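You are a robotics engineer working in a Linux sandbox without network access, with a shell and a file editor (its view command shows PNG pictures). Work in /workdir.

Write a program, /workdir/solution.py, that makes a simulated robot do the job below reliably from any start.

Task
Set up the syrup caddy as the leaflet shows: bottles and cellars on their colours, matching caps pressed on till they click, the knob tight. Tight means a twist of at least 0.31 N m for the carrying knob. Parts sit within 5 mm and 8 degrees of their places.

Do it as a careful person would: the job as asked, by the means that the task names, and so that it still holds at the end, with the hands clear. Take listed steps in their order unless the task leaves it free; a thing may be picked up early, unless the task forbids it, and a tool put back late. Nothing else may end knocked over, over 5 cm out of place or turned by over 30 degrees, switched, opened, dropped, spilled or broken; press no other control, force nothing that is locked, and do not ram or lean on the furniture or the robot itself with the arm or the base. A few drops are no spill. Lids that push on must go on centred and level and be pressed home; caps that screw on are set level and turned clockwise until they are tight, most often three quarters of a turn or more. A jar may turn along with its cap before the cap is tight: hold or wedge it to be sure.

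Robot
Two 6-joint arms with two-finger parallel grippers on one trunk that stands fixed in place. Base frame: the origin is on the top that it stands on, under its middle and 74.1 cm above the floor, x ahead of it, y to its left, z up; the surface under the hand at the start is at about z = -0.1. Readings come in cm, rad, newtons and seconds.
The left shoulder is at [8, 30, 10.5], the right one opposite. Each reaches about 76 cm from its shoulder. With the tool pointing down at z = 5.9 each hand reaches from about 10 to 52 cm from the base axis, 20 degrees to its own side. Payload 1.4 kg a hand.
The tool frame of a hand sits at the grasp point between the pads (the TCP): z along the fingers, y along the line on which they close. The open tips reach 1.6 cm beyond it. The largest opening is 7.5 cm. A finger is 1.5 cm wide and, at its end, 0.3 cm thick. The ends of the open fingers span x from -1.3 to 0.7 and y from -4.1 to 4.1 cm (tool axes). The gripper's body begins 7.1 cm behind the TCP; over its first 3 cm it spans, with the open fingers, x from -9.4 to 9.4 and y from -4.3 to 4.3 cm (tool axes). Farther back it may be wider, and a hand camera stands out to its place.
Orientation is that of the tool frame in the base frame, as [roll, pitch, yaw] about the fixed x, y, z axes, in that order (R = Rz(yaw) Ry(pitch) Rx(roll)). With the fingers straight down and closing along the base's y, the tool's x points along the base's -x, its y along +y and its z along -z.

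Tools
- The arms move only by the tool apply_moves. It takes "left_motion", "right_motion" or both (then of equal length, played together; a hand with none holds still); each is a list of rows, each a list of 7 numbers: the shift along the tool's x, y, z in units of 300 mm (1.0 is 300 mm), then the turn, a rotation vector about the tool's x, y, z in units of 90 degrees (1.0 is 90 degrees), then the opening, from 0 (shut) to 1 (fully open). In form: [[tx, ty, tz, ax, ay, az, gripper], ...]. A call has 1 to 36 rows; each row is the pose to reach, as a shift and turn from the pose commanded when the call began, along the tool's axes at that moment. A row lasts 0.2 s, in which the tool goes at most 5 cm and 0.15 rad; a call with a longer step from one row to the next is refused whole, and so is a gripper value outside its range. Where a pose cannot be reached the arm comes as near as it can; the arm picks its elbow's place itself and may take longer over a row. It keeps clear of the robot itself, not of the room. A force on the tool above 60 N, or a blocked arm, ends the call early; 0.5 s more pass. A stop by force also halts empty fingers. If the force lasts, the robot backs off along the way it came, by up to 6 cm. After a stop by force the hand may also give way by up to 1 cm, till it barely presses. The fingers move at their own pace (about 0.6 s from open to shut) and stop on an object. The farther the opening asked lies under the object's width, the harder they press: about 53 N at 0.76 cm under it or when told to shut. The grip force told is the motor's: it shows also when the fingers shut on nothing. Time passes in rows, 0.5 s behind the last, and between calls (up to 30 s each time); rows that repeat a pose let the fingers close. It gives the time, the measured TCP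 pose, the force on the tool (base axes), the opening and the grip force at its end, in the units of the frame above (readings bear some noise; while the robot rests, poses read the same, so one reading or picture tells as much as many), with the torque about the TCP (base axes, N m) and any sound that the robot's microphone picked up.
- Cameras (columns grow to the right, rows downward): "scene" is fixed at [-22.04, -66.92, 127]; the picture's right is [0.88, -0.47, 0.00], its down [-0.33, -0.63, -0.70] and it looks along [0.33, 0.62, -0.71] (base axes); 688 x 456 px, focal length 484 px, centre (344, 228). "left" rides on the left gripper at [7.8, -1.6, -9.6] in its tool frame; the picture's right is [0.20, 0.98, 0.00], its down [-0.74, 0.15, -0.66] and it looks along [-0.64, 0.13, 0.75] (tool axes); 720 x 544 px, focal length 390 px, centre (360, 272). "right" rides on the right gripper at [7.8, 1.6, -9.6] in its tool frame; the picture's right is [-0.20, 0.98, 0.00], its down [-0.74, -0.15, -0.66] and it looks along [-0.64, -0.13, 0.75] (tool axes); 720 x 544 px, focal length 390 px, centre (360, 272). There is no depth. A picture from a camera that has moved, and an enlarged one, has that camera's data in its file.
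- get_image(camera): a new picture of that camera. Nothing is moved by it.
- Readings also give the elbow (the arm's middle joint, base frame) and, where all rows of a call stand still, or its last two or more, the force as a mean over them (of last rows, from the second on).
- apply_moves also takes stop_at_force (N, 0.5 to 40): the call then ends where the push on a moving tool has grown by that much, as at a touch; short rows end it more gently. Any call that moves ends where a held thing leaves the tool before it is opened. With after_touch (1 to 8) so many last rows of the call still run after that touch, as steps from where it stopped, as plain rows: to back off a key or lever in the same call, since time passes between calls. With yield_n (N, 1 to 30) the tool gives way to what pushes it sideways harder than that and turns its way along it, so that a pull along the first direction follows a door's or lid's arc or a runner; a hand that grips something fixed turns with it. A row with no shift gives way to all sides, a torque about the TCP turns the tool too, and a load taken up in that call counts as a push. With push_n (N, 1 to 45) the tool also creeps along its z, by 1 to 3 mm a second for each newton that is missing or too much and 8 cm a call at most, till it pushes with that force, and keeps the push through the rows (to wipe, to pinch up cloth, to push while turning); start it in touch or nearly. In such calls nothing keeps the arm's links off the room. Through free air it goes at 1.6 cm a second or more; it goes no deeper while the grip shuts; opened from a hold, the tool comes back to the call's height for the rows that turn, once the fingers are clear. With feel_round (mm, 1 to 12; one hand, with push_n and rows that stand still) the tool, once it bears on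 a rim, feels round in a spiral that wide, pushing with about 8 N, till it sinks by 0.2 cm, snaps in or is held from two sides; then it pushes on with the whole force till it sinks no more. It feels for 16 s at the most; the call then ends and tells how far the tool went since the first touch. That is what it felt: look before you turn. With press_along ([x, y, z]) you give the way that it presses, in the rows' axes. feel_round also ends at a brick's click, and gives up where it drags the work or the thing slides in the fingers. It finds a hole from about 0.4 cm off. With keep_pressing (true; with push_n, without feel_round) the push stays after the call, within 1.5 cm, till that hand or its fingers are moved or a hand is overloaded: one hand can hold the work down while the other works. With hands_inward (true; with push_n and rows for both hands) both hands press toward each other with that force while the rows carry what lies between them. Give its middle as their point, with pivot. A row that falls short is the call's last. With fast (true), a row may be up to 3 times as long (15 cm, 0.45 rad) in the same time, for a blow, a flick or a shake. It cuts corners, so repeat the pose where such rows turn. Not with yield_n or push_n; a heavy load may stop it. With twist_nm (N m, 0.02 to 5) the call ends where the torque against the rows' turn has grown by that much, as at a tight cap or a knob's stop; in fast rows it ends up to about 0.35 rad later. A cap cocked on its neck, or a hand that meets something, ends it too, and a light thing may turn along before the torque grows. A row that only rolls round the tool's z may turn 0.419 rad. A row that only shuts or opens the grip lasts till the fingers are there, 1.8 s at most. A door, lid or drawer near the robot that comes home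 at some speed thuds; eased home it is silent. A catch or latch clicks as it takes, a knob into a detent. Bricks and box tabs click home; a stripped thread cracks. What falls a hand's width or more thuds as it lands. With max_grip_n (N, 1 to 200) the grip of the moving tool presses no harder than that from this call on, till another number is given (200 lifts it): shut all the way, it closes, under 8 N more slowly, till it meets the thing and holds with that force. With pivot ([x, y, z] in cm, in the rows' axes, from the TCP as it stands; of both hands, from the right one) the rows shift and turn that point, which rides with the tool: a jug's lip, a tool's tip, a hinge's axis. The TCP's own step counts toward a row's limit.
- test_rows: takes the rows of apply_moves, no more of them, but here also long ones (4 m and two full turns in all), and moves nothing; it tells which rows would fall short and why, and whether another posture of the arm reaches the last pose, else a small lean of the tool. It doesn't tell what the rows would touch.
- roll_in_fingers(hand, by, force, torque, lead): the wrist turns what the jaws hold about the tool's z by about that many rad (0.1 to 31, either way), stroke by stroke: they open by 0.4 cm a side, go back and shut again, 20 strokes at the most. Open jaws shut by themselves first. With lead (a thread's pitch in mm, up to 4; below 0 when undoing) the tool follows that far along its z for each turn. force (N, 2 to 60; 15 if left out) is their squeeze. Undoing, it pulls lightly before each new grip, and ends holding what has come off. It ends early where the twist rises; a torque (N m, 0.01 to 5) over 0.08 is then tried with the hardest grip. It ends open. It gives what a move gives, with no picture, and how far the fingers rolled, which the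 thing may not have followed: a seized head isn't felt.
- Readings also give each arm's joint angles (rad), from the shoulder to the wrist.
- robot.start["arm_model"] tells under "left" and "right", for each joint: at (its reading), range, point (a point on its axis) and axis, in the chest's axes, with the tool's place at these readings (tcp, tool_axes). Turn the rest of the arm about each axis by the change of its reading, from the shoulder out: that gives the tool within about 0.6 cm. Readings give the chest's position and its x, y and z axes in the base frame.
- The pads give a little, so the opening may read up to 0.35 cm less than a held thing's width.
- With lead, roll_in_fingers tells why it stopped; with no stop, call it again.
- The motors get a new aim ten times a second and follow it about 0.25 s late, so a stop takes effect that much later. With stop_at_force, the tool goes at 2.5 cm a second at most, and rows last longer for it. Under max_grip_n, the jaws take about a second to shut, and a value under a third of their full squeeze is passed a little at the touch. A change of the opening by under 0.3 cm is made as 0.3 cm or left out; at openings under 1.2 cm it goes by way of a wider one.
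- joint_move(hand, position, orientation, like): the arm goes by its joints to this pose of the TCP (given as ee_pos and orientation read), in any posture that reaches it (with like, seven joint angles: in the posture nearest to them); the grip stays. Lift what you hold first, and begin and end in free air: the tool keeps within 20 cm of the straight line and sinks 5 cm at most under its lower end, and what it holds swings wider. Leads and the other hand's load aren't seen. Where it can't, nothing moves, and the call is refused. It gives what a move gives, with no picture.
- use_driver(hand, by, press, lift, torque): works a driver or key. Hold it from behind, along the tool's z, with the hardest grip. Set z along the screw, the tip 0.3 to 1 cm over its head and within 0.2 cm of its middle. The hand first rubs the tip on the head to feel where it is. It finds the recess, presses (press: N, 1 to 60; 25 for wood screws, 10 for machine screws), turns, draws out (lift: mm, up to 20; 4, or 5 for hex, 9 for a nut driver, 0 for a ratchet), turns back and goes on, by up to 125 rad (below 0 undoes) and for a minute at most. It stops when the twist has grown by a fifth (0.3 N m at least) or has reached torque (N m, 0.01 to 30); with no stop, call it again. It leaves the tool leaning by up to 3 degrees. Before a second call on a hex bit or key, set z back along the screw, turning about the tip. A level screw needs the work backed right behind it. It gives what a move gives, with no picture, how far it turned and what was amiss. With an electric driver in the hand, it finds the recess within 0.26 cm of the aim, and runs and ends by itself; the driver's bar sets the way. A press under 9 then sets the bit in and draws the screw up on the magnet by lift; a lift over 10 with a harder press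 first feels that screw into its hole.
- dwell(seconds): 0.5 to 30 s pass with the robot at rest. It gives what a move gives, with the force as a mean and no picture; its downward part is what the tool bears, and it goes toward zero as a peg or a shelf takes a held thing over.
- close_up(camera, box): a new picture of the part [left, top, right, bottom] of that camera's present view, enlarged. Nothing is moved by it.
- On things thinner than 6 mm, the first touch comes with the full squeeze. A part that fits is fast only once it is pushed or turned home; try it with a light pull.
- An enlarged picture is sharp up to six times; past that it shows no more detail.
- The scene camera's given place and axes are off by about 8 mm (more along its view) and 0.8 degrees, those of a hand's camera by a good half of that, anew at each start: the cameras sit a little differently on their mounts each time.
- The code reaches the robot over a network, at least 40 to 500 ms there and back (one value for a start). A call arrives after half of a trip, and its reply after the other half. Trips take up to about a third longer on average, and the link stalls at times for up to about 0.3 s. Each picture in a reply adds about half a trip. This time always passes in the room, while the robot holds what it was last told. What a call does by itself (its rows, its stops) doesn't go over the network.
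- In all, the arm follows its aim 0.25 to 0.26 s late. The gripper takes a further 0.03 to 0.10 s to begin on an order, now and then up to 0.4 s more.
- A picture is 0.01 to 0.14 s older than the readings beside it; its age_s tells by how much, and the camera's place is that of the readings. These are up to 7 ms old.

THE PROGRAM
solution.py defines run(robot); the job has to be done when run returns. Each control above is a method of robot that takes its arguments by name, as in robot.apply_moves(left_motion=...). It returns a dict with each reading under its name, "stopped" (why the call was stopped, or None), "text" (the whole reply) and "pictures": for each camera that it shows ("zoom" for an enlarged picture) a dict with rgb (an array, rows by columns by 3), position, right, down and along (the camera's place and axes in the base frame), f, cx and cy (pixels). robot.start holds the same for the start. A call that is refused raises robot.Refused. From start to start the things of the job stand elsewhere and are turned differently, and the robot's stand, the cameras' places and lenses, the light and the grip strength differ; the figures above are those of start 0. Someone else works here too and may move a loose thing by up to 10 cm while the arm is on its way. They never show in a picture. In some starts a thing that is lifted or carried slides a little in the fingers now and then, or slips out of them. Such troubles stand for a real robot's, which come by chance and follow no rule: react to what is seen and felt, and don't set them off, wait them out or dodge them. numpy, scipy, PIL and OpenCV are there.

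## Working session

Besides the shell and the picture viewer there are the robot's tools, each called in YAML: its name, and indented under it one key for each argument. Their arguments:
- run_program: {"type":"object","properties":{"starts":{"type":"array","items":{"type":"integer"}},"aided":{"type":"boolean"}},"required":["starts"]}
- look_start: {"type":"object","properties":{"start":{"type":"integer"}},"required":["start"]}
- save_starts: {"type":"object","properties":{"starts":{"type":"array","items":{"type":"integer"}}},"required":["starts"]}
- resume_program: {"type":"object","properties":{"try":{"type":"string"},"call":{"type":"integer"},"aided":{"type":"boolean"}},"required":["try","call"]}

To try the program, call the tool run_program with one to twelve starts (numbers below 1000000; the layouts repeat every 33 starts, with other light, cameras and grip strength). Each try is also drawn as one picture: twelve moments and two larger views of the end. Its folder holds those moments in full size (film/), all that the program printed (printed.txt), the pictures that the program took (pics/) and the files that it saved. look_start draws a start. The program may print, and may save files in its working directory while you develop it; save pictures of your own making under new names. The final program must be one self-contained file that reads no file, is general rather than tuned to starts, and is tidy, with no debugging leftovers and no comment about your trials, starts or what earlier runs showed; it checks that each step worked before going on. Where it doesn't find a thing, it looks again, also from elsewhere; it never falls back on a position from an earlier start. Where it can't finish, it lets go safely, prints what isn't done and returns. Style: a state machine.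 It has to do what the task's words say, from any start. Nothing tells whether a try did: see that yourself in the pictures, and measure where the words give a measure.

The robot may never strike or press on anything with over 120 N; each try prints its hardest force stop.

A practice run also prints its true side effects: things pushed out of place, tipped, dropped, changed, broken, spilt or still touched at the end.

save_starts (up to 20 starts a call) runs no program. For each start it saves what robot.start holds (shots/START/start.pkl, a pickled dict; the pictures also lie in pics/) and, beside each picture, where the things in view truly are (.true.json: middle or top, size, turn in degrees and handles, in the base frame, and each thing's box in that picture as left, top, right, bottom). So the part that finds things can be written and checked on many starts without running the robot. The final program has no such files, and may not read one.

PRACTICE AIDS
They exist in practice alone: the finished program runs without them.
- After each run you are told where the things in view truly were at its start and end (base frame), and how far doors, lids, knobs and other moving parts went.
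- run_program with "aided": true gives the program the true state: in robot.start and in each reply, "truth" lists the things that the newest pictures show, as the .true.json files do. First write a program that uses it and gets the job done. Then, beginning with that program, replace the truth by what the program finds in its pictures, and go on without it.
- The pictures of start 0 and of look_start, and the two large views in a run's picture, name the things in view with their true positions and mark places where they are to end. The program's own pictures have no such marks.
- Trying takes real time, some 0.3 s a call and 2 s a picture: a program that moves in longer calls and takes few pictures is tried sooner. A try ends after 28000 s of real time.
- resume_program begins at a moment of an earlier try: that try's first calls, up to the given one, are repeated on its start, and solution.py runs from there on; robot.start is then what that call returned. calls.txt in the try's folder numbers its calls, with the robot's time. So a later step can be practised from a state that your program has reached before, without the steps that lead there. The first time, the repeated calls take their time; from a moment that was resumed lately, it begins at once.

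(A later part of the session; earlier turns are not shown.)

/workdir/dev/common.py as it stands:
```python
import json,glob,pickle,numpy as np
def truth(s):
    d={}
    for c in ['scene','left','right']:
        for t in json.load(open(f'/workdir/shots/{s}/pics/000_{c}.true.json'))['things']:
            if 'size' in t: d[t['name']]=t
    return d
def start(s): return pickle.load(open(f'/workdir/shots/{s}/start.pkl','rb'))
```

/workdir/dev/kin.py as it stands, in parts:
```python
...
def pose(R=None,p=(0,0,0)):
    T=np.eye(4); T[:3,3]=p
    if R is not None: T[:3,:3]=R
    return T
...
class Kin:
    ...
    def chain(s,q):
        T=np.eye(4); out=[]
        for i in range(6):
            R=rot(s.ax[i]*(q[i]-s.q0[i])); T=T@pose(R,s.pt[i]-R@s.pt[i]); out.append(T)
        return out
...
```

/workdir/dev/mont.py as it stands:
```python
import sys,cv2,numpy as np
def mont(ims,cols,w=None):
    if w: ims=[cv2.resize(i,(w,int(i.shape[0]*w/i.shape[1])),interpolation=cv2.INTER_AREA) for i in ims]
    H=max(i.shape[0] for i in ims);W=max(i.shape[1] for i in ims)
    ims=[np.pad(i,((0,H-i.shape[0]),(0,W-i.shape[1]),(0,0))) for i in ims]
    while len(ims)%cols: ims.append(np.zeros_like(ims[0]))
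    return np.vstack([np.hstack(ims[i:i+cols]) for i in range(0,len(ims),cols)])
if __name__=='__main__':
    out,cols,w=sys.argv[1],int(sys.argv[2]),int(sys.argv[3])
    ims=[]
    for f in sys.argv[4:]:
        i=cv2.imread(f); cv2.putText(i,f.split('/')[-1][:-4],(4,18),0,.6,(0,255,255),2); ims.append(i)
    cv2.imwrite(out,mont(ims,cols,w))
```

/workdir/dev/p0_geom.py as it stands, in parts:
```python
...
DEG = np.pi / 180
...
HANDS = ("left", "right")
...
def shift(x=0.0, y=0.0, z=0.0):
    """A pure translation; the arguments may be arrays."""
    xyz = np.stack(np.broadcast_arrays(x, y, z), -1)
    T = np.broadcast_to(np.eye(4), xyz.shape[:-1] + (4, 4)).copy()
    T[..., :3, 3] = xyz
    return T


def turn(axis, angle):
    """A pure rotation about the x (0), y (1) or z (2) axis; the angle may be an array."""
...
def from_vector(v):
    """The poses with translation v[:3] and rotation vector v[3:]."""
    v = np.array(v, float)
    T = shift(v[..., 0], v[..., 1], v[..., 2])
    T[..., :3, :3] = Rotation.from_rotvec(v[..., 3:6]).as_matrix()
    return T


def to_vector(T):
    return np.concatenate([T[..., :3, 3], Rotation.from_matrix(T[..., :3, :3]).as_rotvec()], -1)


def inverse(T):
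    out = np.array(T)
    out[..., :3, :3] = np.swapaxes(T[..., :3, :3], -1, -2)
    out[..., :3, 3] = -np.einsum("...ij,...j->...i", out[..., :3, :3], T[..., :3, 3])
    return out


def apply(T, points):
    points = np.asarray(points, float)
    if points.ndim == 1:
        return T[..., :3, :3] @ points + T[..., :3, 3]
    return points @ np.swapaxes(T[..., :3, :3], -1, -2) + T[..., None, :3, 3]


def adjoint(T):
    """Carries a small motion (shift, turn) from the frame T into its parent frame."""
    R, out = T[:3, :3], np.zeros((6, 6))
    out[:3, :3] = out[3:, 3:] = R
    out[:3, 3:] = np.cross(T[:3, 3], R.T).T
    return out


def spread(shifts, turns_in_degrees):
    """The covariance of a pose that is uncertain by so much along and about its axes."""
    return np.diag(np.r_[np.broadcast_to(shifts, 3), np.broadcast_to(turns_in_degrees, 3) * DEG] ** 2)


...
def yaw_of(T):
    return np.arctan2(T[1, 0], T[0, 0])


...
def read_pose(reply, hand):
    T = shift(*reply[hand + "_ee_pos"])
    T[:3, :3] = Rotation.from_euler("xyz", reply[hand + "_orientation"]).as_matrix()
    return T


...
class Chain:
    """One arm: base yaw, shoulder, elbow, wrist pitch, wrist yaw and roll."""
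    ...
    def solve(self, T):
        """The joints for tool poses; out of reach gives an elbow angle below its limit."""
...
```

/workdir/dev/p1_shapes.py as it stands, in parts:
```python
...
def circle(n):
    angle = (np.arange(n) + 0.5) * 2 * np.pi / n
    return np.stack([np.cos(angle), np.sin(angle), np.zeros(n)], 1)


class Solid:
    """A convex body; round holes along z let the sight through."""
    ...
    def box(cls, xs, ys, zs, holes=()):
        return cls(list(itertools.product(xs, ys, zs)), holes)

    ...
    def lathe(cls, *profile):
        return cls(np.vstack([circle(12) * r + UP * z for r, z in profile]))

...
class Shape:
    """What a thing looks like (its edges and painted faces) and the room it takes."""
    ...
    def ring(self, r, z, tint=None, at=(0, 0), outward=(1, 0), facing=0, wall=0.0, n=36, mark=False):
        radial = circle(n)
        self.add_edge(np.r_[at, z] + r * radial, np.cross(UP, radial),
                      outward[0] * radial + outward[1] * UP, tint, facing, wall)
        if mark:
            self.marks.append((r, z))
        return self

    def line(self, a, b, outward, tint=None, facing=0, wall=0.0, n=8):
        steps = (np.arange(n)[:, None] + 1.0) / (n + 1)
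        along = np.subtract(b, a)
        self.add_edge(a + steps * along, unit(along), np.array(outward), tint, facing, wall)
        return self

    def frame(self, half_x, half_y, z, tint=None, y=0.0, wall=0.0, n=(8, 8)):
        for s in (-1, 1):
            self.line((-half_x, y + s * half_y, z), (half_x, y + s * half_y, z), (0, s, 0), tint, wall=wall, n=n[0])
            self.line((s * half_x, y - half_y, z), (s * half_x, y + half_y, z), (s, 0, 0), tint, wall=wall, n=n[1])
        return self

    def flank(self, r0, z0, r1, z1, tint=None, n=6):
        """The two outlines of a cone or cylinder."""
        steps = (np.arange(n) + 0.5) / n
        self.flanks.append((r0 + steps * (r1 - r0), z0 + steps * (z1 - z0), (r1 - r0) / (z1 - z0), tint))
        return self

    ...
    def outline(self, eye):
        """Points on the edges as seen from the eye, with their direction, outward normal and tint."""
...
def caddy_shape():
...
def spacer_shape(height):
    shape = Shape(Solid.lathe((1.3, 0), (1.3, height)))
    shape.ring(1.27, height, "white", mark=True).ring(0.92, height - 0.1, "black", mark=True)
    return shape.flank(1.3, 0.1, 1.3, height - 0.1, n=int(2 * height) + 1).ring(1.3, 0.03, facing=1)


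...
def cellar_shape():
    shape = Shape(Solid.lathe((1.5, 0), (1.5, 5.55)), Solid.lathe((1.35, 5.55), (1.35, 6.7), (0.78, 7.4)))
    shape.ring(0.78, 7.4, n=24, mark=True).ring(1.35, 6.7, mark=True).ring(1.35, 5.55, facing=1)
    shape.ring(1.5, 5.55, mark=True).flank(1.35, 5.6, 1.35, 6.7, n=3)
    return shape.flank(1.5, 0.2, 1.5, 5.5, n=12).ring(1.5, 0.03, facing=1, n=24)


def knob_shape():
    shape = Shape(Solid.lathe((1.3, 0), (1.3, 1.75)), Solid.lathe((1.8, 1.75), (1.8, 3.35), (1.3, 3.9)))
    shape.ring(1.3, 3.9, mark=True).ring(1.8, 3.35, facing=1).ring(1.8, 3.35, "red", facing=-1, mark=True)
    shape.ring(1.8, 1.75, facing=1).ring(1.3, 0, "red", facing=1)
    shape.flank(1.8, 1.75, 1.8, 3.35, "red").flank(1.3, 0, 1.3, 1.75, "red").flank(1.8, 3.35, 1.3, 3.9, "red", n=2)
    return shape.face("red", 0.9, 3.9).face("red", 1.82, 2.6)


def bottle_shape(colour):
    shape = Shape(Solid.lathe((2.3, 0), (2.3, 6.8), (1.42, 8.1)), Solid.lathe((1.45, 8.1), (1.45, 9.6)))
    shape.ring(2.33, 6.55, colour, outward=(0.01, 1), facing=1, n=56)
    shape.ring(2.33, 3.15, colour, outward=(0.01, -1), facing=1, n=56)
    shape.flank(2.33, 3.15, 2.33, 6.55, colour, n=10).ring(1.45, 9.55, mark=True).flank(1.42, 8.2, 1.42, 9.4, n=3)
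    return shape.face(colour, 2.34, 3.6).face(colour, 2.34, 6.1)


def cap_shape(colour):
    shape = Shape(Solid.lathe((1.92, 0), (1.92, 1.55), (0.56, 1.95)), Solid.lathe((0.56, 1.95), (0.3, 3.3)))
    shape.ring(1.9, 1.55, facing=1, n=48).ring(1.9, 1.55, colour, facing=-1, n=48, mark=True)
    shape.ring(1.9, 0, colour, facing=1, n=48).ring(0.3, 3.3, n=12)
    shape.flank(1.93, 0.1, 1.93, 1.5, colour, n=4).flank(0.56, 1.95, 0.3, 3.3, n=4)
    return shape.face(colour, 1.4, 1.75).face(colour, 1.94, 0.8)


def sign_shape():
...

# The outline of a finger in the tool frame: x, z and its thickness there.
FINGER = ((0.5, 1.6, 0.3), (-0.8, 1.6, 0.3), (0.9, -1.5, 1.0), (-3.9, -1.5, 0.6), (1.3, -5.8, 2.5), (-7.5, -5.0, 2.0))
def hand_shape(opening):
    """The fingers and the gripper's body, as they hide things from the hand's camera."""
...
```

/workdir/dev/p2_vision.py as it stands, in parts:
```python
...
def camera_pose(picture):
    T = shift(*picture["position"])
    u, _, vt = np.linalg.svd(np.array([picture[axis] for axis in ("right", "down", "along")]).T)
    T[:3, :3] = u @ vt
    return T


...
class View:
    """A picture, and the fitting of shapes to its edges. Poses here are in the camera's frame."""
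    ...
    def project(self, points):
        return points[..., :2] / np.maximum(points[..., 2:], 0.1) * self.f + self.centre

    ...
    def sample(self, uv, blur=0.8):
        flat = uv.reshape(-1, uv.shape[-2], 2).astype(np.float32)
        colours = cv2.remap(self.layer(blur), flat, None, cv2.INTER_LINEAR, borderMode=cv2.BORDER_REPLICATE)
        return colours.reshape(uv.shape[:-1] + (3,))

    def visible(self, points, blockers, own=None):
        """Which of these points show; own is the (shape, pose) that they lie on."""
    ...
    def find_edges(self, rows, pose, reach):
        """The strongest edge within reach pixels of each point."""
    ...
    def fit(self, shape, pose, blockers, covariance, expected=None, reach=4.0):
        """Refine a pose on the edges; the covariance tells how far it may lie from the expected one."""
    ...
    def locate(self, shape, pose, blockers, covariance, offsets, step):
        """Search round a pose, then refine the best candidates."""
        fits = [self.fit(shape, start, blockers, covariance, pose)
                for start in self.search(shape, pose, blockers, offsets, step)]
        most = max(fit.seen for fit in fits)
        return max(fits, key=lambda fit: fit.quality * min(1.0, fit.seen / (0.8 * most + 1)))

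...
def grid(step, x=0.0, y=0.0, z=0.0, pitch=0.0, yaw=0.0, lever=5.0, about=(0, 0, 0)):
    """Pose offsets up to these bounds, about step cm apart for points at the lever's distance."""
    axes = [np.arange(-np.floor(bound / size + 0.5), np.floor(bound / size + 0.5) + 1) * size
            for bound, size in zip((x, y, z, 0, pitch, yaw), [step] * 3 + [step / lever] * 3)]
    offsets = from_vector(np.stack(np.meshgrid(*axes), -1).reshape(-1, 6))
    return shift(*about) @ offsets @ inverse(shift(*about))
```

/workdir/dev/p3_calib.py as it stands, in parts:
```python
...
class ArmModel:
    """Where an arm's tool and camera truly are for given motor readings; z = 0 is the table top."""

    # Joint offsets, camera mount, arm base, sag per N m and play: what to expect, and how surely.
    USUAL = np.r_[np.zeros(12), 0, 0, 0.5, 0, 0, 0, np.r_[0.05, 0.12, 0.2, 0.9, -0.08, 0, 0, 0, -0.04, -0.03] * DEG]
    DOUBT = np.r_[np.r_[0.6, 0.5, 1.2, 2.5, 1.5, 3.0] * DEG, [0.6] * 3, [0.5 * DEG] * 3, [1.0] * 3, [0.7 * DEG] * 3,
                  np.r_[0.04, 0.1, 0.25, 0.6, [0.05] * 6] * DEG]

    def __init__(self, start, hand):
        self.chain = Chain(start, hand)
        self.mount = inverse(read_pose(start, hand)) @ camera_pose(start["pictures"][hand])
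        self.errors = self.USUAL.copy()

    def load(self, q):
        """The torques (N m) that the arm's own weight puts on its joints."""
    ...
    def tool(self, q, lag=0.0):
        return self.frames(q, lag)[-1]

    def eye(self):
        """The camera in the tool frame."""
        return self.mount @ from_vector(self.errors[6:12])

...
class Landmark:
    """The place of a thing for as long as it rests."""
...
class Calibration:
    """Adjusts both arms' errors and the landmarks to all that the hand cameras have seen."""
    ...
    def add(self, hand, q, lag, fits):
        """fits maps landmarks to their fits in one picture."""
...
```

View /workdir/pics/m.png

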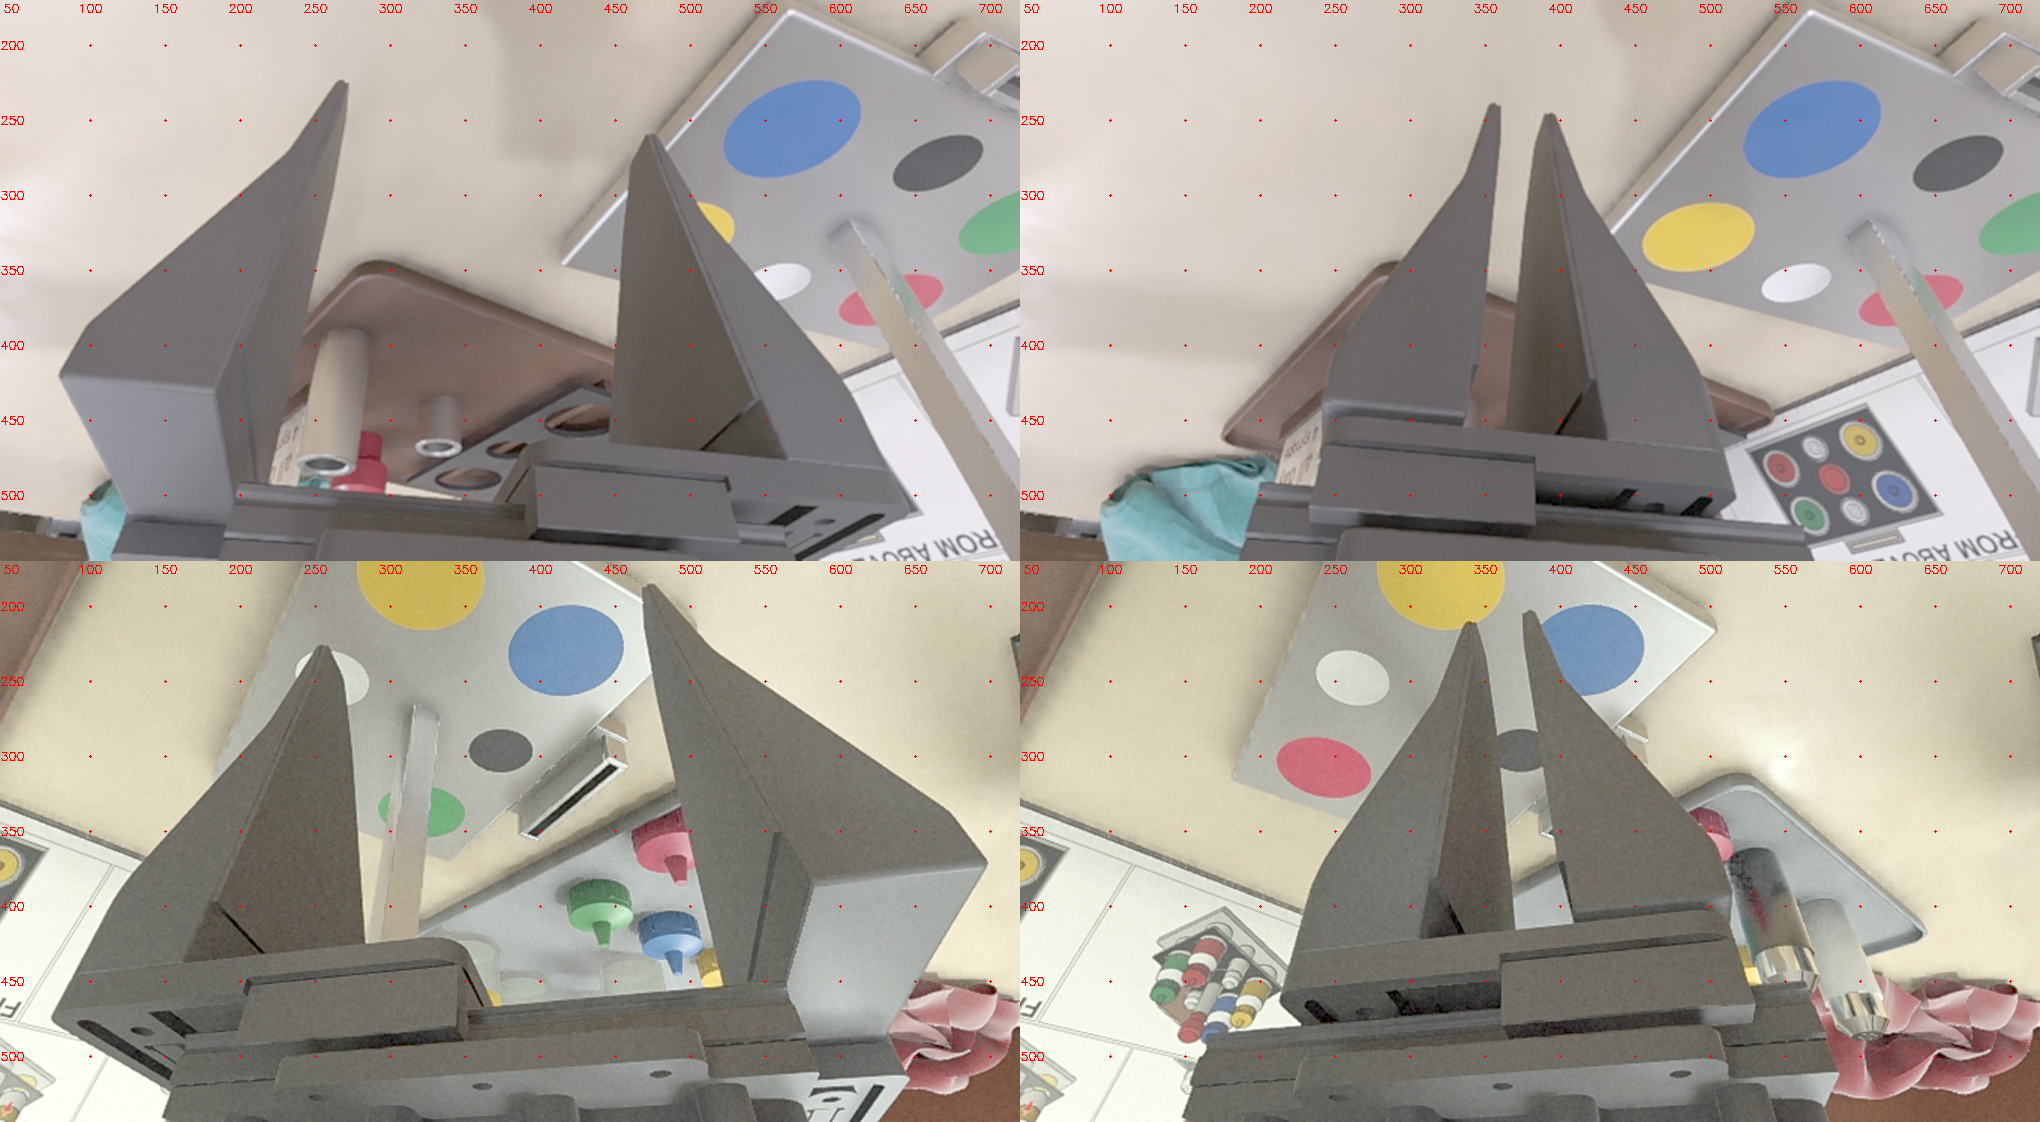

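```bash
cd /workdir/dev && cat > k5.py <<'E'
from p3_calib import *
from common import *
np.set_printoptions(precision=2,suppress=True,linewidth=190)
st=start(8)
F={'left':(-1,[(348,84),(339,81),(285,153),(85,330),(59,375),(215,388)],[(480,107),(471,103),(447,175),(322,357),(302,401),(446,414)]),
'right':(1,[(642,27),(653,23),(718,94),(950,252),(987,301),(812,323)],[(503,52),(514,49),(545,120),(695,290),(712,336),(556,352)])}
for h,(s,A,B) in F.items():
    M=ArmModel(st,h).mount
    ray=lambda p:M[:3,:3]@np.r_[((np.array(p)+.5)/1.5+[40,170]-[360,272])/389.6,1]
    P=[]
    for a,b in zip(A,B):
        t=np.linalg.lstsq(np.c_[ray(a),-ray(b)],[0,s*(7.5-1.125)/2,0],rcond=None)[0]; P.append(M[:3,3]+t[0]*ray(a))
    P=np.array(P); off=P[0]-[.5,s*3.75,1.6]; print(h,'offset',off); print((P-off)*[1,s,1]-[0,3.75,0])
    for p in dict(left=[(651,135),(640,148),(630,175),(612,440),(755,402),(695,218)],right=[(326,85),(338,105),(349,145),(365,380),(217,341),(280,170)])[h]:
        o=M[:3,3]-off; d=ray(p); print('   back',o+d*(-s*3.75-o[1])/d[1])
E
python3 k5.py
cat > k6.py <<'E'
from p3_calib import *
import pickle,fit0
from common import *
np.set_printoptions(precision=2,suppress=True,linewidth=190)
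obs=pickle.load(open('obs.pkl','rb')); S=caddy_shape(); out={}
for s in (0,12,17):
    cal=Calibration(start(s)); L=None; t0=time.time(); pe=[]; last={}
    for ss,e,M in obs:
        if ss!=s: continue
        h=e['h']; m=cal.models[h]; p=dict(e['pic']); p['rgb']=cv2.imdecode(p['rgb'],1); v=View(p); last[h]=v
        q=m.chain.solve(camera_pose(p)@inverse(m.mount)); lag=m.chain.solve(e['cmd'])-q
        M=M.copy(); M[:3,3]*=6/6.2
        bl=[(hand_shape(7.5),inverse(m.eye()),.2)]
        f=v.fit(S,M,bl,spread(.5,2))
        if f.quality<.7 or f.seen<100: continue
        W=m.tool(q,lag)@m.eye()@f.pose
        if L is None: L=Landmark(shift(*W[:2,3],1.2)@turn(2,yaw_of(W)),spread([10,10,.02],[.05,.05,30]))
        pe.append(to_vector(inverse(L.pose)@W)); cal.add(h,q,lag,{L:f})
    pe=np.array(pe); print(s,len(pe),time.time()-t0,'pred err mm',np.linalg.norm(pe[:,:3],axis=1)*10,L.pose[:3,3])
    for h in HANDS:
        x=cal.models[h].errors; print(x[:6]/DEG,x[6:9],x[9:12]/DEG,x[12:15],x[15:18]/DEG,x[18:]/DEG)
        v=last[h]; E=inverse(cal.models[h].eye())
        for sg in(-1,1):
            F=E@shift(0,sg*3.85,0); X,Z=np.meshgrid(np.arange(2,-4,-.02),np.arange(2.5,-3,-.02))
            im=v.sample(v.project(apply(F,np.stack([X,0*X,Z],-1).reshape(-1,3))).reshape(X.shape+(2,)))
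            im=(255*(im/255)**.6).astype('u1')[:,:,::-1].copy()
            for x_ in range(-3,2):
                for z_ in range(-2,3): cv2.circle(im,(int((2-x_)*50),int((2.5-z_)*50)),2,(0,0,255) if x_ or z_ else (0,255,0),-1)
            out[s,h,sg]=im
    if s==12: pickle.dump((cal,L),open('cal12b.pkl','wb'))
from mont import mont
cv2.imwrite('../pics/m.png',mont(list(out.values()),4))
E
python3 k6.py
```

```text
left offset [-1.02  0.73  0.33]
[[ 0.5   0.    1.6 ]
 [ 0.48  0.22  1.69]
 [ 0.72  0.74 -1.3 ]
 [ 0.8   2.38 -5.45]
 [ 0.46  2.55 -5.94]
 [ 0.6   0.52 -5.98]]
   back [0.65 3.75 1.39]
   back [0.04 3.75 1.59]
   back [-0.76  3.75  1.4 ]
   back [-4.68  3.75 -3.81]
   back [ 0.9   3.75 -5.53]
   back [ 1.11  3.75 -1.82]
right offset [0.3  0.11 0.71]
[[ 0.5   0.    1.6 ]
 [ 0.51  0.26  1.68]
 [ 0.64  0.75 -1.42]
 [ 0.67  2.42 -5.42]
 [ 0.61  2.45 -6.12]
 [ 0.56  0.47 -6.13]]
   back [ 0.56 -3.75  1.45]
   back [-0.16 -3.75  1.6 ]
   back [-1.15 -3.75  1.2 ]
   back [-4.46 -3.75 -3.43]
   back [ 1.   -3.75 -5.65]
   back [ 1.04 -3.75 -2.07]
0 38 1.3602862358093262 pred err mm [ 0.59  1.75  1.74  1.4   1.22  0.45  0.4   0.76  1.08  0.68  1.03  1.51  0.43  0.44  0.7   0.29  0.34  1.36  0.47  0.44  0.54  0.23  0.99  1.24  1.03  0.65  0.32  0.28 31.12  1.83  3.64
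  0.51  0.99  1.33  0.45  1.07  0.53  0.99] [26.89  1.13  1.2 ]
[ 0.07 -0.06 -0.29 -0.71 -0.51 -3.34] [ 0.07 -0.02  0.14] [-0.32  0.12 -0.04] [ 0.64  0.36 -0.13] [ 0.17 -0.88  0.1 ] [ 0.05  0.1   0.25  0.88 -0.04 -0.    0.01  0.   -0.04 -0.02]
[ 0.17 -0.08 -0.16 -4.88 -0.92  1.85] [ 0.42  0.01 -0.92] [0.1  0.22 0.17] [-0.66 -0.36  0.26] [-0.35 -0.61  0.23] [ 0.04  0.1   0.17  1.06 -0.05 -0.   -0.    0.01 -0.05 -0.02]
12 58 2.4135708808898926 pred err mm [ 8.73  3.39  6.77  2.73  0.25  0.84  0.76  0.95  0.69  0.37  1.25  0.7   0.85  0.63  0.31  2.11  0.25  0.26  0.41  0.18  0.9   0.48  0.22  1.12  0.29  0.41  0.36  0.33  0.56  0.84  0.42
  0.56  0.41  3.3  14.42  5.11  3.41  2.81  1.4   1.19  0.95  0.94  0.31  0.54  0.34  1.39  0.19  0.85  0.55  0.49  0.37  1.33  0.48  0.76  1.    0.96  2.43  0.57] [29.11  4.69  1.2 ]
[ 0.06  0.13 -0.93 -0.14  1.53  3.81] [ 0.35 -0.03 -0.96] [-0.28 -0.    0.08] [-0.56  0.24 -0.19] [ 0.23 -0.92  0.08] [ 0.06  0.15  0.16  1.14 -0.08 -0.01 -0.01  0.01 -0.04 -0.05]
[-0.27  0.37 -0.02  2.69 -1.16  3.93] [-0.75  0.12  0.18] [-0.61 -0.56 -0.19] [ 0.56 -0.23 -0.18] [-0.08 -1.2  -0.36] [ 0.04  0.12  0.22  0.94 -0.08 -0.02  0.   -0.   -0.01 -0.02]
17 64 2.7023727893829346 pred err mm [ 6.83  3.    3.67  0.59  1.3   0.83  1.35  0.72  1.09  0.49  1.17  1.65  1.33  0.57  0.37  1.82  0.67  0.58  0.56  0.28  0.6   0.64  0.1   0.8   0.92  1.04  0.49  0.66  0.85  0.22  0.25
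  1.    0.26  0.59  0.43 11.51  0.76  2.83  1.71  0.76  1.06  0.23  0.61  0.7   0.95  0.69  0.19  1.86  1.59  1.79  0.77  0.79  1.11  0.86  0.48  1.37  1.08  0.72  0.49  0.53  1.25  0.42
  0.36  0.38] [33.42  4.57  1.2 ]
[ 0.01  0.05 -0.58  0.33  0.19  0.68] [-0.49  0.16 -0.08] [ 0.28 -0.09  0.05] [-0.09 -0.03  0.38] [ 0.12 -0.87  0.02] [ 0.06  0.09  0.23  1.23 -0.1  -0.    0.01 -0.01 -0.05 -0.04]
[-0.05 -0.29 -0.5   1.14 -0.13  1.11] [ 0.09  0.42 -0.5 ] [-0.11  0.09  0.1 ] [0.09 0.04 0.37] [ 0.02 -0.45 -0.06] [ 0.06  0.08  0.25  1.38 -0.11 -0.    0.   -0.   -0.01 -0.03]
```

View /workdir/pics/m.png

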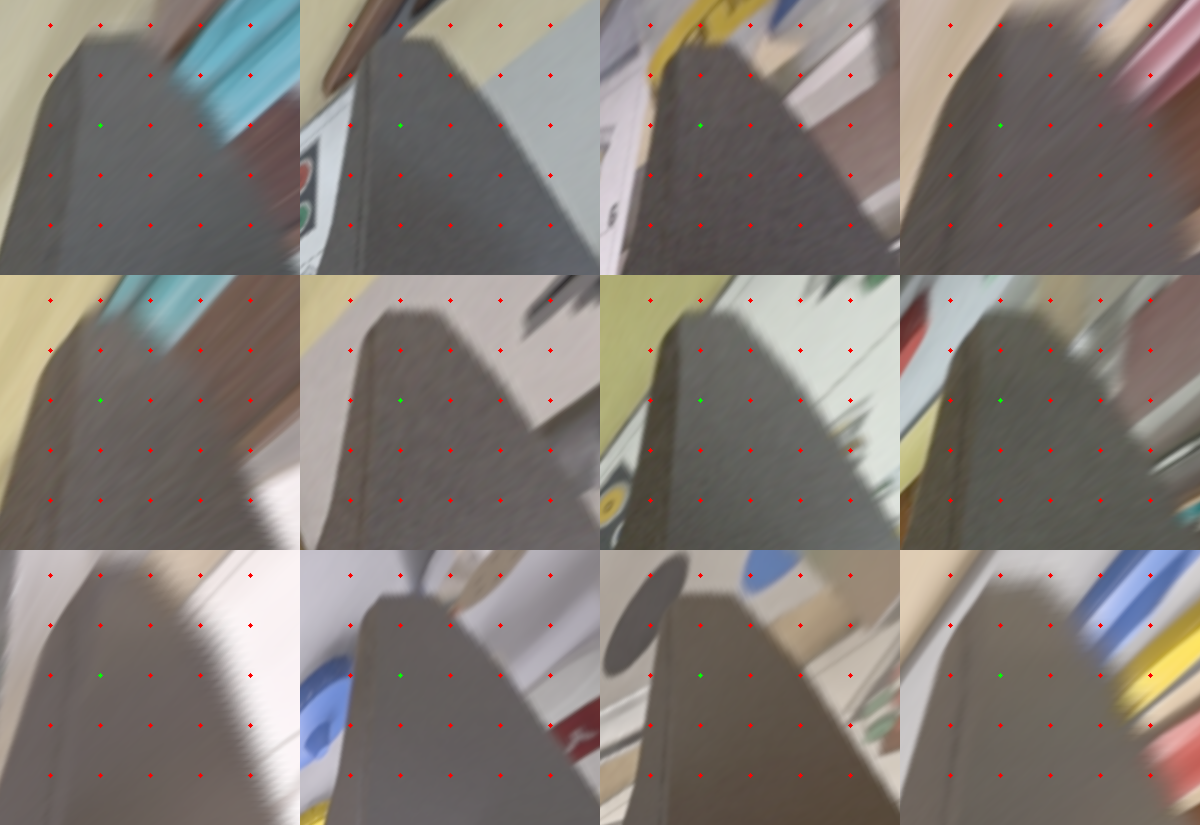

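```bash
cd /workdir/dev && cat > shapecal.py <<'E'
from p3_calib import *
np.set_printoptions(precision=3,suppress=True,linewidth=190)
def shapecal(make,th,sig,obs,priors,its=6,reach=(8,6,4,3,3,3),view_noise=spread(.04,.08),verbose=True):
    """obs: (view, camera pose, blockers, key); priors: key -> (pose, cov)"""
    th0=np.array(th,float); th=th0.copy(); sig=np.broadcast_to(sig,th.shape); keys=list(priors); P={k:priors[k][0] for k in keys}; dv=[np.zeros(7) for o in obs]; n=len(th)
    for it in range(its):
        S=make(*th); Sd=[make(*(th+1e-4*e)) for e in np.eye(n)]; N=n+6*len(keys); A=np.zeros((N,N)); b=np.zeros(N); keep=[]; stats=[]
        A[:n,:n]=np.diag(sig**-2.); b[:n]=(th-th0)/sig**2
        for j,k in enumerate(keys):
            c=slice(n+6*j,n+6*j+6); W=np.linalg.inv(priors[k][1]); A[c,c]=W; b[c]=W@to_vector(inverse(priors[k][0])@P[k])
        for i,(v,cam,bl,k) in enumerate(obs):
            pose=inverse(cam@from_vector(dv[i][:6]))@P[k]; eye=inverse(pose)[:3,3]; rows=S.outline(eye); vis=v.visible(apply(pose,rows[:,:3]),bl,(S,pose)); rd=[s.outline(eye) for s in Sd]
            if vis.sum()<25 or any(len(r)!=len(rows) for r in rd): continue
            rows=rows[vis]; scale=v.f/np.linalg.norm(apply(pose,S.middle)); noise=.45+.008*scale; win=reach[min(it,len(reach)-1)]*noise
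            e,ac,ok=v.find_edges(rows,pose,win); f=lambda X,R:((v.project(apply(X,R[:,:3]))-e)*ac).sum(1); r=f(pose,rows)
            Jt=np.stack([(f(pose,x[vis])-r)/1e-4 for x in rd],1); Jp=np.stack([(f(pose@from_vector(d*1e-5),rows)-r)/1e-5 for d in np.eye(6)],1)
            Jv=np.c_[-Jp@adjoint(inverse(pose)),np.ones(len(r))]; r=r+dv[i][6]; w=ok/(1+(r/(.3*win))**2)/noise**2/4
            J=np.zeros((len(r),N)); J[:,:n]=Jt; j=keys.index(k); J[:,n+6*j:n+6*j+6]=Jp
            Wv=np.zeros((7,7)); Wv[:6,:6]=np.linalg.inv(view_noise); Wv[6,6]=(.3*noise)**-2
            D=np.linalg.inv(Jv.T@(w[:,None]*Jv)+Wv); B=J.T@(w[:,None]*Jv); g=Jv.T@(w*r)+Wv@dv[i]
            A+=J.T@(w[:,None]*J)-B@D@B.T; b+=J.T@(w*r)-B@D@g; keep.append((i,D,B,g)); stats.append((ok&(np.abs(r)<1.3*noise)).mean())
        x=-np.linalg.solve(A,b); th+=x[:n]
        for j,k in enumerate(keys): P[k]=P[k]@from_vector(x[n+6*j:n+6*j+6])
        for i,D,B,g in keep: dv[i]-=D@(g+B.T@x)
    if verbose:
        names=make.__code__.co_varnames[:n]; sd=np.sqrt(np.diag(np.linalg.inv(A)))
        print(make.__name__,len(stats),'views q',np.median(stats).round(2),' '.join(f'{a}={t:.3f}±{s:.3f}' for a,t,s in zip(names,th,sd)))
    return th,P,dv
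def plate(bx,by,br,sy,sr,hx,hy,top,sq,hr,hub=3.2):
    holes=[(sx*bx,s*by,br) for sx in(-1,1) for s in(-1,1)]+[(0,s*sy,sr) for s in(-1,1)]
    S=Shape(Solid.box((-hx,hx),(-hy,hy),(0,top-.01),[(x,y,r) for x,y,r in holes]),Solid.lathe((hr,top),(hr,hub)))
    for x,y,r in holes: S.ring(r,top,None,(x,y),outward=(-1,0),n=32 if r>2 else 24)
    return S.frame(hx,hy,top,n=(20,14)).frame(sq,sq,hub,'black',n=(4,4)).ring(hr,hub,n=20)
def bottle(colour):
    def bottle(lr,l0,l1,nr,nz,ir,fr):
        S=Shape(Solid.lathe((2.28,0),(2.28,6.8),(1.4,8.1)),Solid.lathe((1.38,8.1),(1.38,9.5)))
        S.ring(lr,l1,colour,outward=(.01,1),facing=1,n=56).ring(lr,l0,colour,outward=(.01,-1),facing=1,n=56)
        return S.flank(lr,l0,lr,l1,colour,n=10).ring(nr,nz).flank(fr,8.2,fr,9.3,n=3).ring(ir,nz)
    return bottle
def cellar(tr,tz,cr,cz,c0,br,bz):
    S=Shape(Solid.lathe((br,0),(br,bz)),Solid.lathe((cr,bz),(cr,cz),(tr,tz)))
    S.ring(tr,tz,n=24).ring(cr,cz).ring(cr,c0,facing=1).ring(br,bz).flank(cr,5.6,cr,cz,n=3)
    return S.flank(br,.2,br,5.4,n=12).ring(br,.03,facing=1,n=24)
def knob(tr,tz,R,z2,z1,r):
    S=Shape(Solid.lathe((r,0),(r,z1)),Solid.lathe((R,z1),(R,z2),(tr,tz)))
    S.ring(tr,tz).ring(R,z2,facing=1).ring(R,z2,'red',facing=-1).ring(R,z1,facing=1).ring(r,0,'red',facing=1)
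    return S.flank(R,z1,R,z2,'red').flank(r,0,r,z1,'red').flank(R,z2,tr,tz,'red',n=2)
def cap(colour):
    def cap(r,z,r0,tr,tz,sr,sz,fr):
        S=Shape(Solid.lathe((min(r,r0),0),(r,z),(sr,sz)),Solid.lathe((sr,sz),(tr,tz)))
        S.ring(r,z,facing=1,n=48).ring(r,z,colour,facing=-1,n=48).ring(r0,0,colour,facing=1,n=48).ring(tr,tz,n=12)
        return S.flank(fr,.1,fr,1.5,colour,n=4).flank(sr,sz,tr,tz,n=4).ring(sr,sz,facing=1,n=12)
    return cap
def spacer(H):
    def spacer(r,h,ir,dz,R):
        S=Shape(Solid.lathe((R,0),(R,h-.05))); S.ring(r,h,'white').ring(ir,h-dz,'black')
        return S.flank(R,.1,R,h-.1,n=int(2*H)+1).ring(R,.03,facing=1)
    return spacer
def sign(w,t,h,b):
    S=Shape(Solid.box((-w,w),(-t,t),(0,h)))
    for s in(-1,1):
        S.line((-w,t*s,h),(w,t*s,h),(0,s,0),'white',n=14).line((w*s,-t,h),(w*s,t,h),(s,0,0),'white',n=2).line((-w,t*s,b),(w,t*s,b),(0,.01*s,1),'white',facing=1,n=14)
        S.line((w*s,t,1.5),(w*s,t,6.3),(s,0,0),'white').line((w*s,-t,1.5),(w*s,-t,6.3),(s,0,0),'white')
    return S
E
python3 - <<'E'
import re
s=open('/workdir/dev/p1_shapes.py').read()
i=s.index('# The outline of a finger')
s=s[:i]+'''# A finger's sections in the tool frame: z, its front and back along x, and its thickness.
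FINGER = ((1.6, 0.5, -0.75, 0.27), (-1.35, 0.72, -3.0, 0.75), (-5.4, 0.9, -6.2, 2.45), (-7.5, 0.9, -9.5, 2.6))


def hand_shape(opening):
    """The fingers, the gripper's body, its motor and the camera's rod."""
    solids = [Solid.box((-9.4, 1.2), (-4.3, 4.3), (-9.0, -6.2))]
    for side, sections in itertools.product((-1, 1), zip(FINGER, FINGER[1:])):
        solids.append(Solid([(x, side * (opening / 2 + y), z) for z, front, back, thick in sections
                             for x in (front, back) for y in (0, thick)]))
    return Shape(*solids)
'''
open('/workdir/dev/p1_shapes.py','w').write(s)
s=open('/workdir/dev/p3_calib.py').read()
s=s.replace("USUAL = np.r_[np.zeros(12), 0, 0, 0.5, 0, 0, 0, np.r_[0.05, 0.12, 0.2, 0.9, -0.08, 0, 0, 0, -0.04, -0.03] * DEG]","USUAL = np.r_[np.zeros(14), 0.2, np.r_[0, -0.8, 0, 0.05, 0.11, 0.22, 1.1, -0.08, 0, 0, 0, -0.04, -0.03] * DEG]")
s=s.replace("""    DOUBT = np.r_[np.r_[0.6, 0.5, 1.2, 2.5, 1.5, 3.0] * DEG, [0.6] * 3, [0.5 * DEG] * 3, [1.0] * 3, [0.7 * DEG] * 3,
                  np.r_[0.04, 0.1, 0.25, 0.6, [0.05] * 6] * DEG]""","""    DOUBT = np.r_[np.r_[0.5, 0.4, 0.8, 2.5, 1.5, 3.0] * DEG, [0.6] * 3, [0.45 * DEG] * 3, [0.7] * 3, [0.45 * DEG] * 3,
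                  np.r_[0.03, 0.05, 0.12, 0.35, [0.03] * 6] * DEG]""")
open('/workdir/dev/p3_calib.py','w').write(s)
E
cat > k7.py <<'E'
from shapecal import *
from common import *
from mont import mont
cal,L=pickle.load(open('cal12b.pkl','rb')); tr=truth(12); V=[]
for h,n,p in pickle.load(open('../runs/007_start12/parts.pkl','rb')):
    m=cal.models[h]; p=dict(p,rgb=cv2.imdecode(p['rgb'],1)); V.append((h,View(p),m.chain.solve(camera_pose(p)@inverse(m.mount))))
cam=lambda i:cal.models[V[i][0]].tool(V[i][2])@cal.models[V[i][0]].eye()
W={'apple syrup bottle':bottle_shape('green'),'red pour cap':cap_shape('red'),'blue pour cap':cap_shape('blue'),'yellow pour cap':cap_shape('yellow'),'green pour cap':cap_shape('green'),'small salt cellar':cellar_shape(),'small pepper cellar':cellar_shape(),'short spacer':spacer_shape(2.6),'long spacer':spacer_shape(6.1),'carrying knob':knob_shape(),'hotcake sign':sign_shape(),'guide plate':plate(6,3.1,2.42,4,1.62,9.2,6.3,.4,.63,1.3),'cherry syrup bottle':bottle_shape('red'),'blueberry syrup bottle':bottle_shape('blue'),'maple syrup bottle':bottle_shape('yellow')}
off=L.pose[:2,3]-(np.array(tr['syrup caddy base']['centre'][:2])-.9*L.pose[:2,1]); print(off)
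LM={n:Landmark(shift(*(tr[n]['centre'][:2]+off),1.3 if 'plate' in n else .4)@turn(2,tr[n]['yaw']*DEG),spread([1,1,.03],[.1,.1,2])) for n in W}; W['caddy']=caddy_shape(); LM['caddy']=L
def bl(i,n):
    Ti=inverse(cam(i)); return [(W[m],Ti@LM[m].pose,.15) for m in W if m!=n]+[(hand_shape(7.5),inverse(cal.models[V[i][0]].eye()),.2)]
for i,(h,v,q) in enumerate(V):
    fits={}
    for n in W:
        pose=inverse(cam(i))@LM[n].pose
        if len(v.outline(W[n],pose,bl(i,n)))<30: continue
        f=v.locate(W[n],pose,bl(i,n),spread(.4,[.5,.5,2]),grid(.08,.8,.8),.08)
        if f.quality>.6: fits[LM[n]]=f
    cal.add(h,q,np.zeros(6),fits)
for n in W:
    if n in tr: print(n,LM[n].pose[:3,3]-np.r_[tr[n]['centre'][:2]+off,0])
def go(make,th,sig,names):
    obs=[(V[i][1],cam(i),bl(i,n),n) for n in names for i in range(len(V))]
    return shapecal(make,th,sig,obs,{n:(LM[n].pose,spread([.3,.3,.02],[.1,.1,2])) for n in names})
if __name__=='__main__':
    go(plate,[6,3.1,2.42,4,1.62,9.2,6.3,.4,.63,1.3],[.1,.1,.1,.1,.1,.01,.01,.2,.1,.1],['guide plate'])
    go(bottle('green'),[2.33,3.35,6.55,1.45,9.6,1.15,1.42],.2,['apple syrup bottle'])
    go(bottle('red'),[2.33,3.35,6.55,1.45,9.6,1.15,1.42],.2,['cherry syrup bottle'])
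    go(cellar,[.78,7.4,1.35,6.7,5.6,1.5,5.5],.2,['small salt cellar','small pepper cellar'])
    go(knob,[1.3,3.9,1.8,3.35,1.75,1.3],.2,['carrying knob'])
    for c in('red','blue','yellow'): go(cap(c),[1.9,1.55,1.9,.3,3.3,.56,1.95,1.93],.2,[c+' pour cap'])
    go(spacer(2.6),[1.27,2.6,.92,.1,1.3],.1,['short spacer']); go(spacer(6.1),[1.27,6.1,.92,.1,1.3],.1,['long spacer'])
    go(sign,[3,.2,7.5,6.5],.1,['hotcake sign'])
    pickle.dump((cal,LM),open('cal12c.pkl','wb'))
E
time python3 k7.py
```

```text
[-0.588  0.182]
apple syrup bottle [-0.012  0.1    0.403]
red pour cap [-0.05  -0.045  0.383]
blue pour cap [-0.005 -0.081  0.375]
yellow pour cap [ 0.048 -0.088  0.4  ]
green pour cap [ 0.055 -0.14   0.383]
small salt cellar [-0.029 -0.054  0.416]
small pepper cellar [0.002 0.092 0.402]
short spacer [-0.225  0.004  0.393]
long spacer [-0.282 -0.025  0.402]
carrying knob [-0.272  0.012  0.407]
hotcake sign [-0.345  0.057  0.393]
guide plate [-0.263 -0.118  1.297]
cherry syrup bottle [0.354 0.024 0.384]
blueberry syrup bottle [0.927 0.329 0.412]
maple syrup bottle [0.  0.  0.4]
plate 8 views q 0.92 bx=6.004±0.006 by=3.100±0.005 br=2.428±0.004 sy=4.000±0.006 sr=1.632±0.004 hx=9.202±0.007 hy=6.306±0.007 top=0.387±0.007 sq=0.622±0.004 hr=1.298±0.004
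bottle 7 views q 0.73 lr=2.346±0.007 l0=3.500±0.042 l1=6.610±0.039 nr=1.457±0.005 nz=9.557±0.035 ir=1.146±0.004 fr=1.456±0.007
bottle 2 views q 0.73 lr=2.315±0.020 l0=3.510±0.068 l1=6.592±0.062 nr=1.307±0.040 nz=9.639±0.058 ir=1.299±0.040 fr=1.467±0.026
cellar 15 views q 0.79 tr=0.802±0.003 tz=7.351±0.012 cr=1.352±0.003 cz=6.746±0.012 c0=5.542±0.012 br=1.503±0.003 bz=5.536±0.012
knob 8 views q 0.93 tr=1.298±0.003 tz=3.865±0.010 R=1.799±0.003 z2=3.360±0.011 z1=1.855±0.012 r=1.297±0.007
cap 8 views q 0.84 r=1.904±0.004 z=1.554±0.011 r0=1.905±0.008 tr=0.302±0.004 tz=3.267±0.013 sr=0.579±0.006 sz=1.960±0.015 fr=1.930±0.010
cap 7 views q 0.83 r=1.903±0.005 z=1.557±0.022 r0=1.897±0.014 tr=0.299±0.007 tz=3.270±0.022 sr=0.569±0.008 sz=1.958±0.025 fr=1.911±0.009
cap 7 views q 0.9 r=1.901±0.006 z=1.555±0.019 r0=1.898±0.012 tr=0.300±0.007 tz=3.275±0.021 sr=0.569±0.009 sz=1.954±0.024 fr=1.926±0.012
spacer 5 views q 0.86 r=1.254±0.004 h=2.604±0.014 ir=0.920±0.100 dz=0.100±0.100 R=1.298±0.006
spacer 8 views q 0.73 r=1.271±0.005 h=6.089±0.014 ir=0.909±0.004 dz=0.090±0.007 R=1.301±0.003
sign 7 views q 0.91 w=2.970±0.009 t=0.195±0.003 h=7.538±0.031 b=6.506±0.032
real	0m14.426s
user	0m14.248s
sys	0m0.351s
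```

```bash
cd /workdir/dev && python3 - <<'E'
from common import *
from p0_geom import *
from mont import mont
np.set_printoptions(precision=1,suppress=True,linewidth=190)
for s in range(20):
    st=start(s); print(s,*[(np.array(st[h+'_ee_pos']),Chain(st,h).solve(read_pose(st,h))) for h in HANDS])
cv2.imwrite('../pics/m.png',mont([start(s)['pictures']['scene']['rgb'][:,:,::-1] for s in(18,5,13,6,4,14)],3))
E
```

```text
0 (array([39.6, 29.6, 12.3]), array([-0. ,  0.4,  1.3,  1.4,  0. , -0. ])) (array([ 39.9, -29.6,  12.7]), array([ 0. ,  0.5,  1.3,  1.5, -0. ,  0. ]))
1 (array([39.7, 29.6, 10.7]), array([-0. ,  0.4,  1.4,  1.3,  0. , -0. ])) (array([ 39.8, -29.6,  12.1]), array([ 0. ,  0.5,  1.3,  1.4, -0. ,  0. ]))
2 (array([39.5, 29.7, 11.6]), array([-0. ,  0.4,  1.3,  1.4,  0. , -0. ])) (array([ 39.6, -29.6,  12.1]), array([ 0. ,  0.5,  1.3,  1.4, -0. ,  0. ]))
3 (array([39.7, 29.6, 11.7]), array([-0. ,  0.4,  1.3,  1.4,  0. , -0. ])) (array([ 39.6, -29.7,  12.2]), array([ 0. ,  0.5,  1.3,  1.4, -0. ,  0. ]))
4 (array([39.7, 29.7, 11.6]), array([-0. ,  0.4,  1.3,  1.4,  0. , -0. ])) (array([ 39.6, -29.7,  12.2]), array([ 0. ,  0.5,  1.3,  1.4, -0. ,  0. ]))
5 (array([20.7, 62.1, 11.6]), array([ 1. ,  0.4,  1.4,  1.3, -0. ,  1. ])) (array([ 39.6, -29.7,  12.1]), array([ 0. ,  0.5,  1.3,  1.4, -0. ,  0. ]))
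6 (array([39.7, 29.6, 11.7]), array([-0. ,  0.4,  1.3,  1.4,  0. , -0. ])) (array([ 39.6, -29.6,  12.2]), array([ 0. ,  0.5,  1.3,  1.4, -0. ,  0. ]))
7 (array([39.8, 29.7, 11.2]), array([-0. ,  0.4,  1.3,  1.4,  0. , -0. ])) (array([ 39.7, -29.6,  12.2]), array([ 0. ,  0.5,  1.3,  1.4, -0. ,  0. ]))
8 (array([39.6, 29.6, 11.7]), array([-0. ,  0.4,  1.3,  1.4,  0. , -0. ])) (array([ 39.6, -29.7,  12.2]), array([ 0. ,  0.4,  1.3,  1.4, -0. ,  0. ]))
9 (array([39.7, 29.6, 11.6]), array([-0. ,  0.4,  1.3,  1.4,  0. , -0. ])) (array([ 39.6, -29.7,  12.1]), array([ 0. ,  0.5,  1.3,  1.4, -0. ,  0. ]))
10 (array([39.3, 29.7, 11.8]), array([-0. ,  0.4,  1.3,  1.4,  0. , -0. ])) (array([ 39.7, -29.6,  12.2]), array([ 0. ,  0.5,  1.3,  1.4, -0. ,  0. ]))
11 (array([39.6, 29.7, 12.5]), array([-0. ,  0.4,  1.3,  1.4,  0. , -0. ])) (array([ 39.5, -29.7,  12.7]), array([ 0. ,  0.4,  1.3,  1.4, -0. , -0. ]))
12 (array([39.6, 29.7, 11.6]), array([-0. ,  0.4,  1.3,  1.4,  0. , -0. ])) (array([ 39.8, -29.6,  12.1]), array([ 0. ,  0.5,  1.3,  1.4, -0. , -0. ]))
13 (array([39.7, 29.7, 12.3]), array([-0. ,  0.4,  1.3,  1.4,  0. , -0. ])) (array([ 39.3, -29.7,  12.5]), array([ 0. ,  0.4,  1.3,  1.4, -0. ,  0. ]))
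14 (array([39.8, 29.7, 11.6]), array([-0. ,  0.4,  1.3,  1.4,  0. , -0. ])) (array([ 39.6, -29.7,  12.2]), array([ 0. ,  0.5,  1.3,  1.4, -0. ,  0. ]))
15 (array([39.7, 29.7, 11.5]), array([-0. ,  0.4,  1.3,  1.4,  0. , -0. ])) (array([ 39.8, -29.6,  12. ]), array([ 0. ,  0.5,  1.3,  1.4, -0. ,  0. ]))
16 (array([21.6, 51.3, 12.5]), array([ 0.8,  0.1,  1.8,  1.3, -0. ,  0.8])) (array([ 39.6, -29.6,  12.1]), array([ 0. ,  0.5,  1.3,  1.4, -0. ,  0. ]))
17 (array([39.6, 29.7, 11.7]), array([-0. ,  0.4,  1.3,  1.4,  0. , -0. ])) (array([ 39.6, -29.6,  12.2]), array([ 0. ,  0.5,  1.3,  1.4, -0. ,  0. ]))
18 (array([39.9, 29.7, 11.6]), array([-0. ,  0.4,  1.3,  1.4,  0. , -0. ])) (array([ 39.7, -29.7,  12.2]), array([ 0. ,  0.5,  1.3,  1.4, -0. ,  0. ]))
19 (array([39.7, 29.7, 11.6]), array([-0. ,  0.4,  1.3,  1.4,  0. , -0. ])) (array([ 39.8, -29.6,  12.1]), array([ 0. ,  0.5,  1.3,  1.4, -0. ,  0. ]))
```

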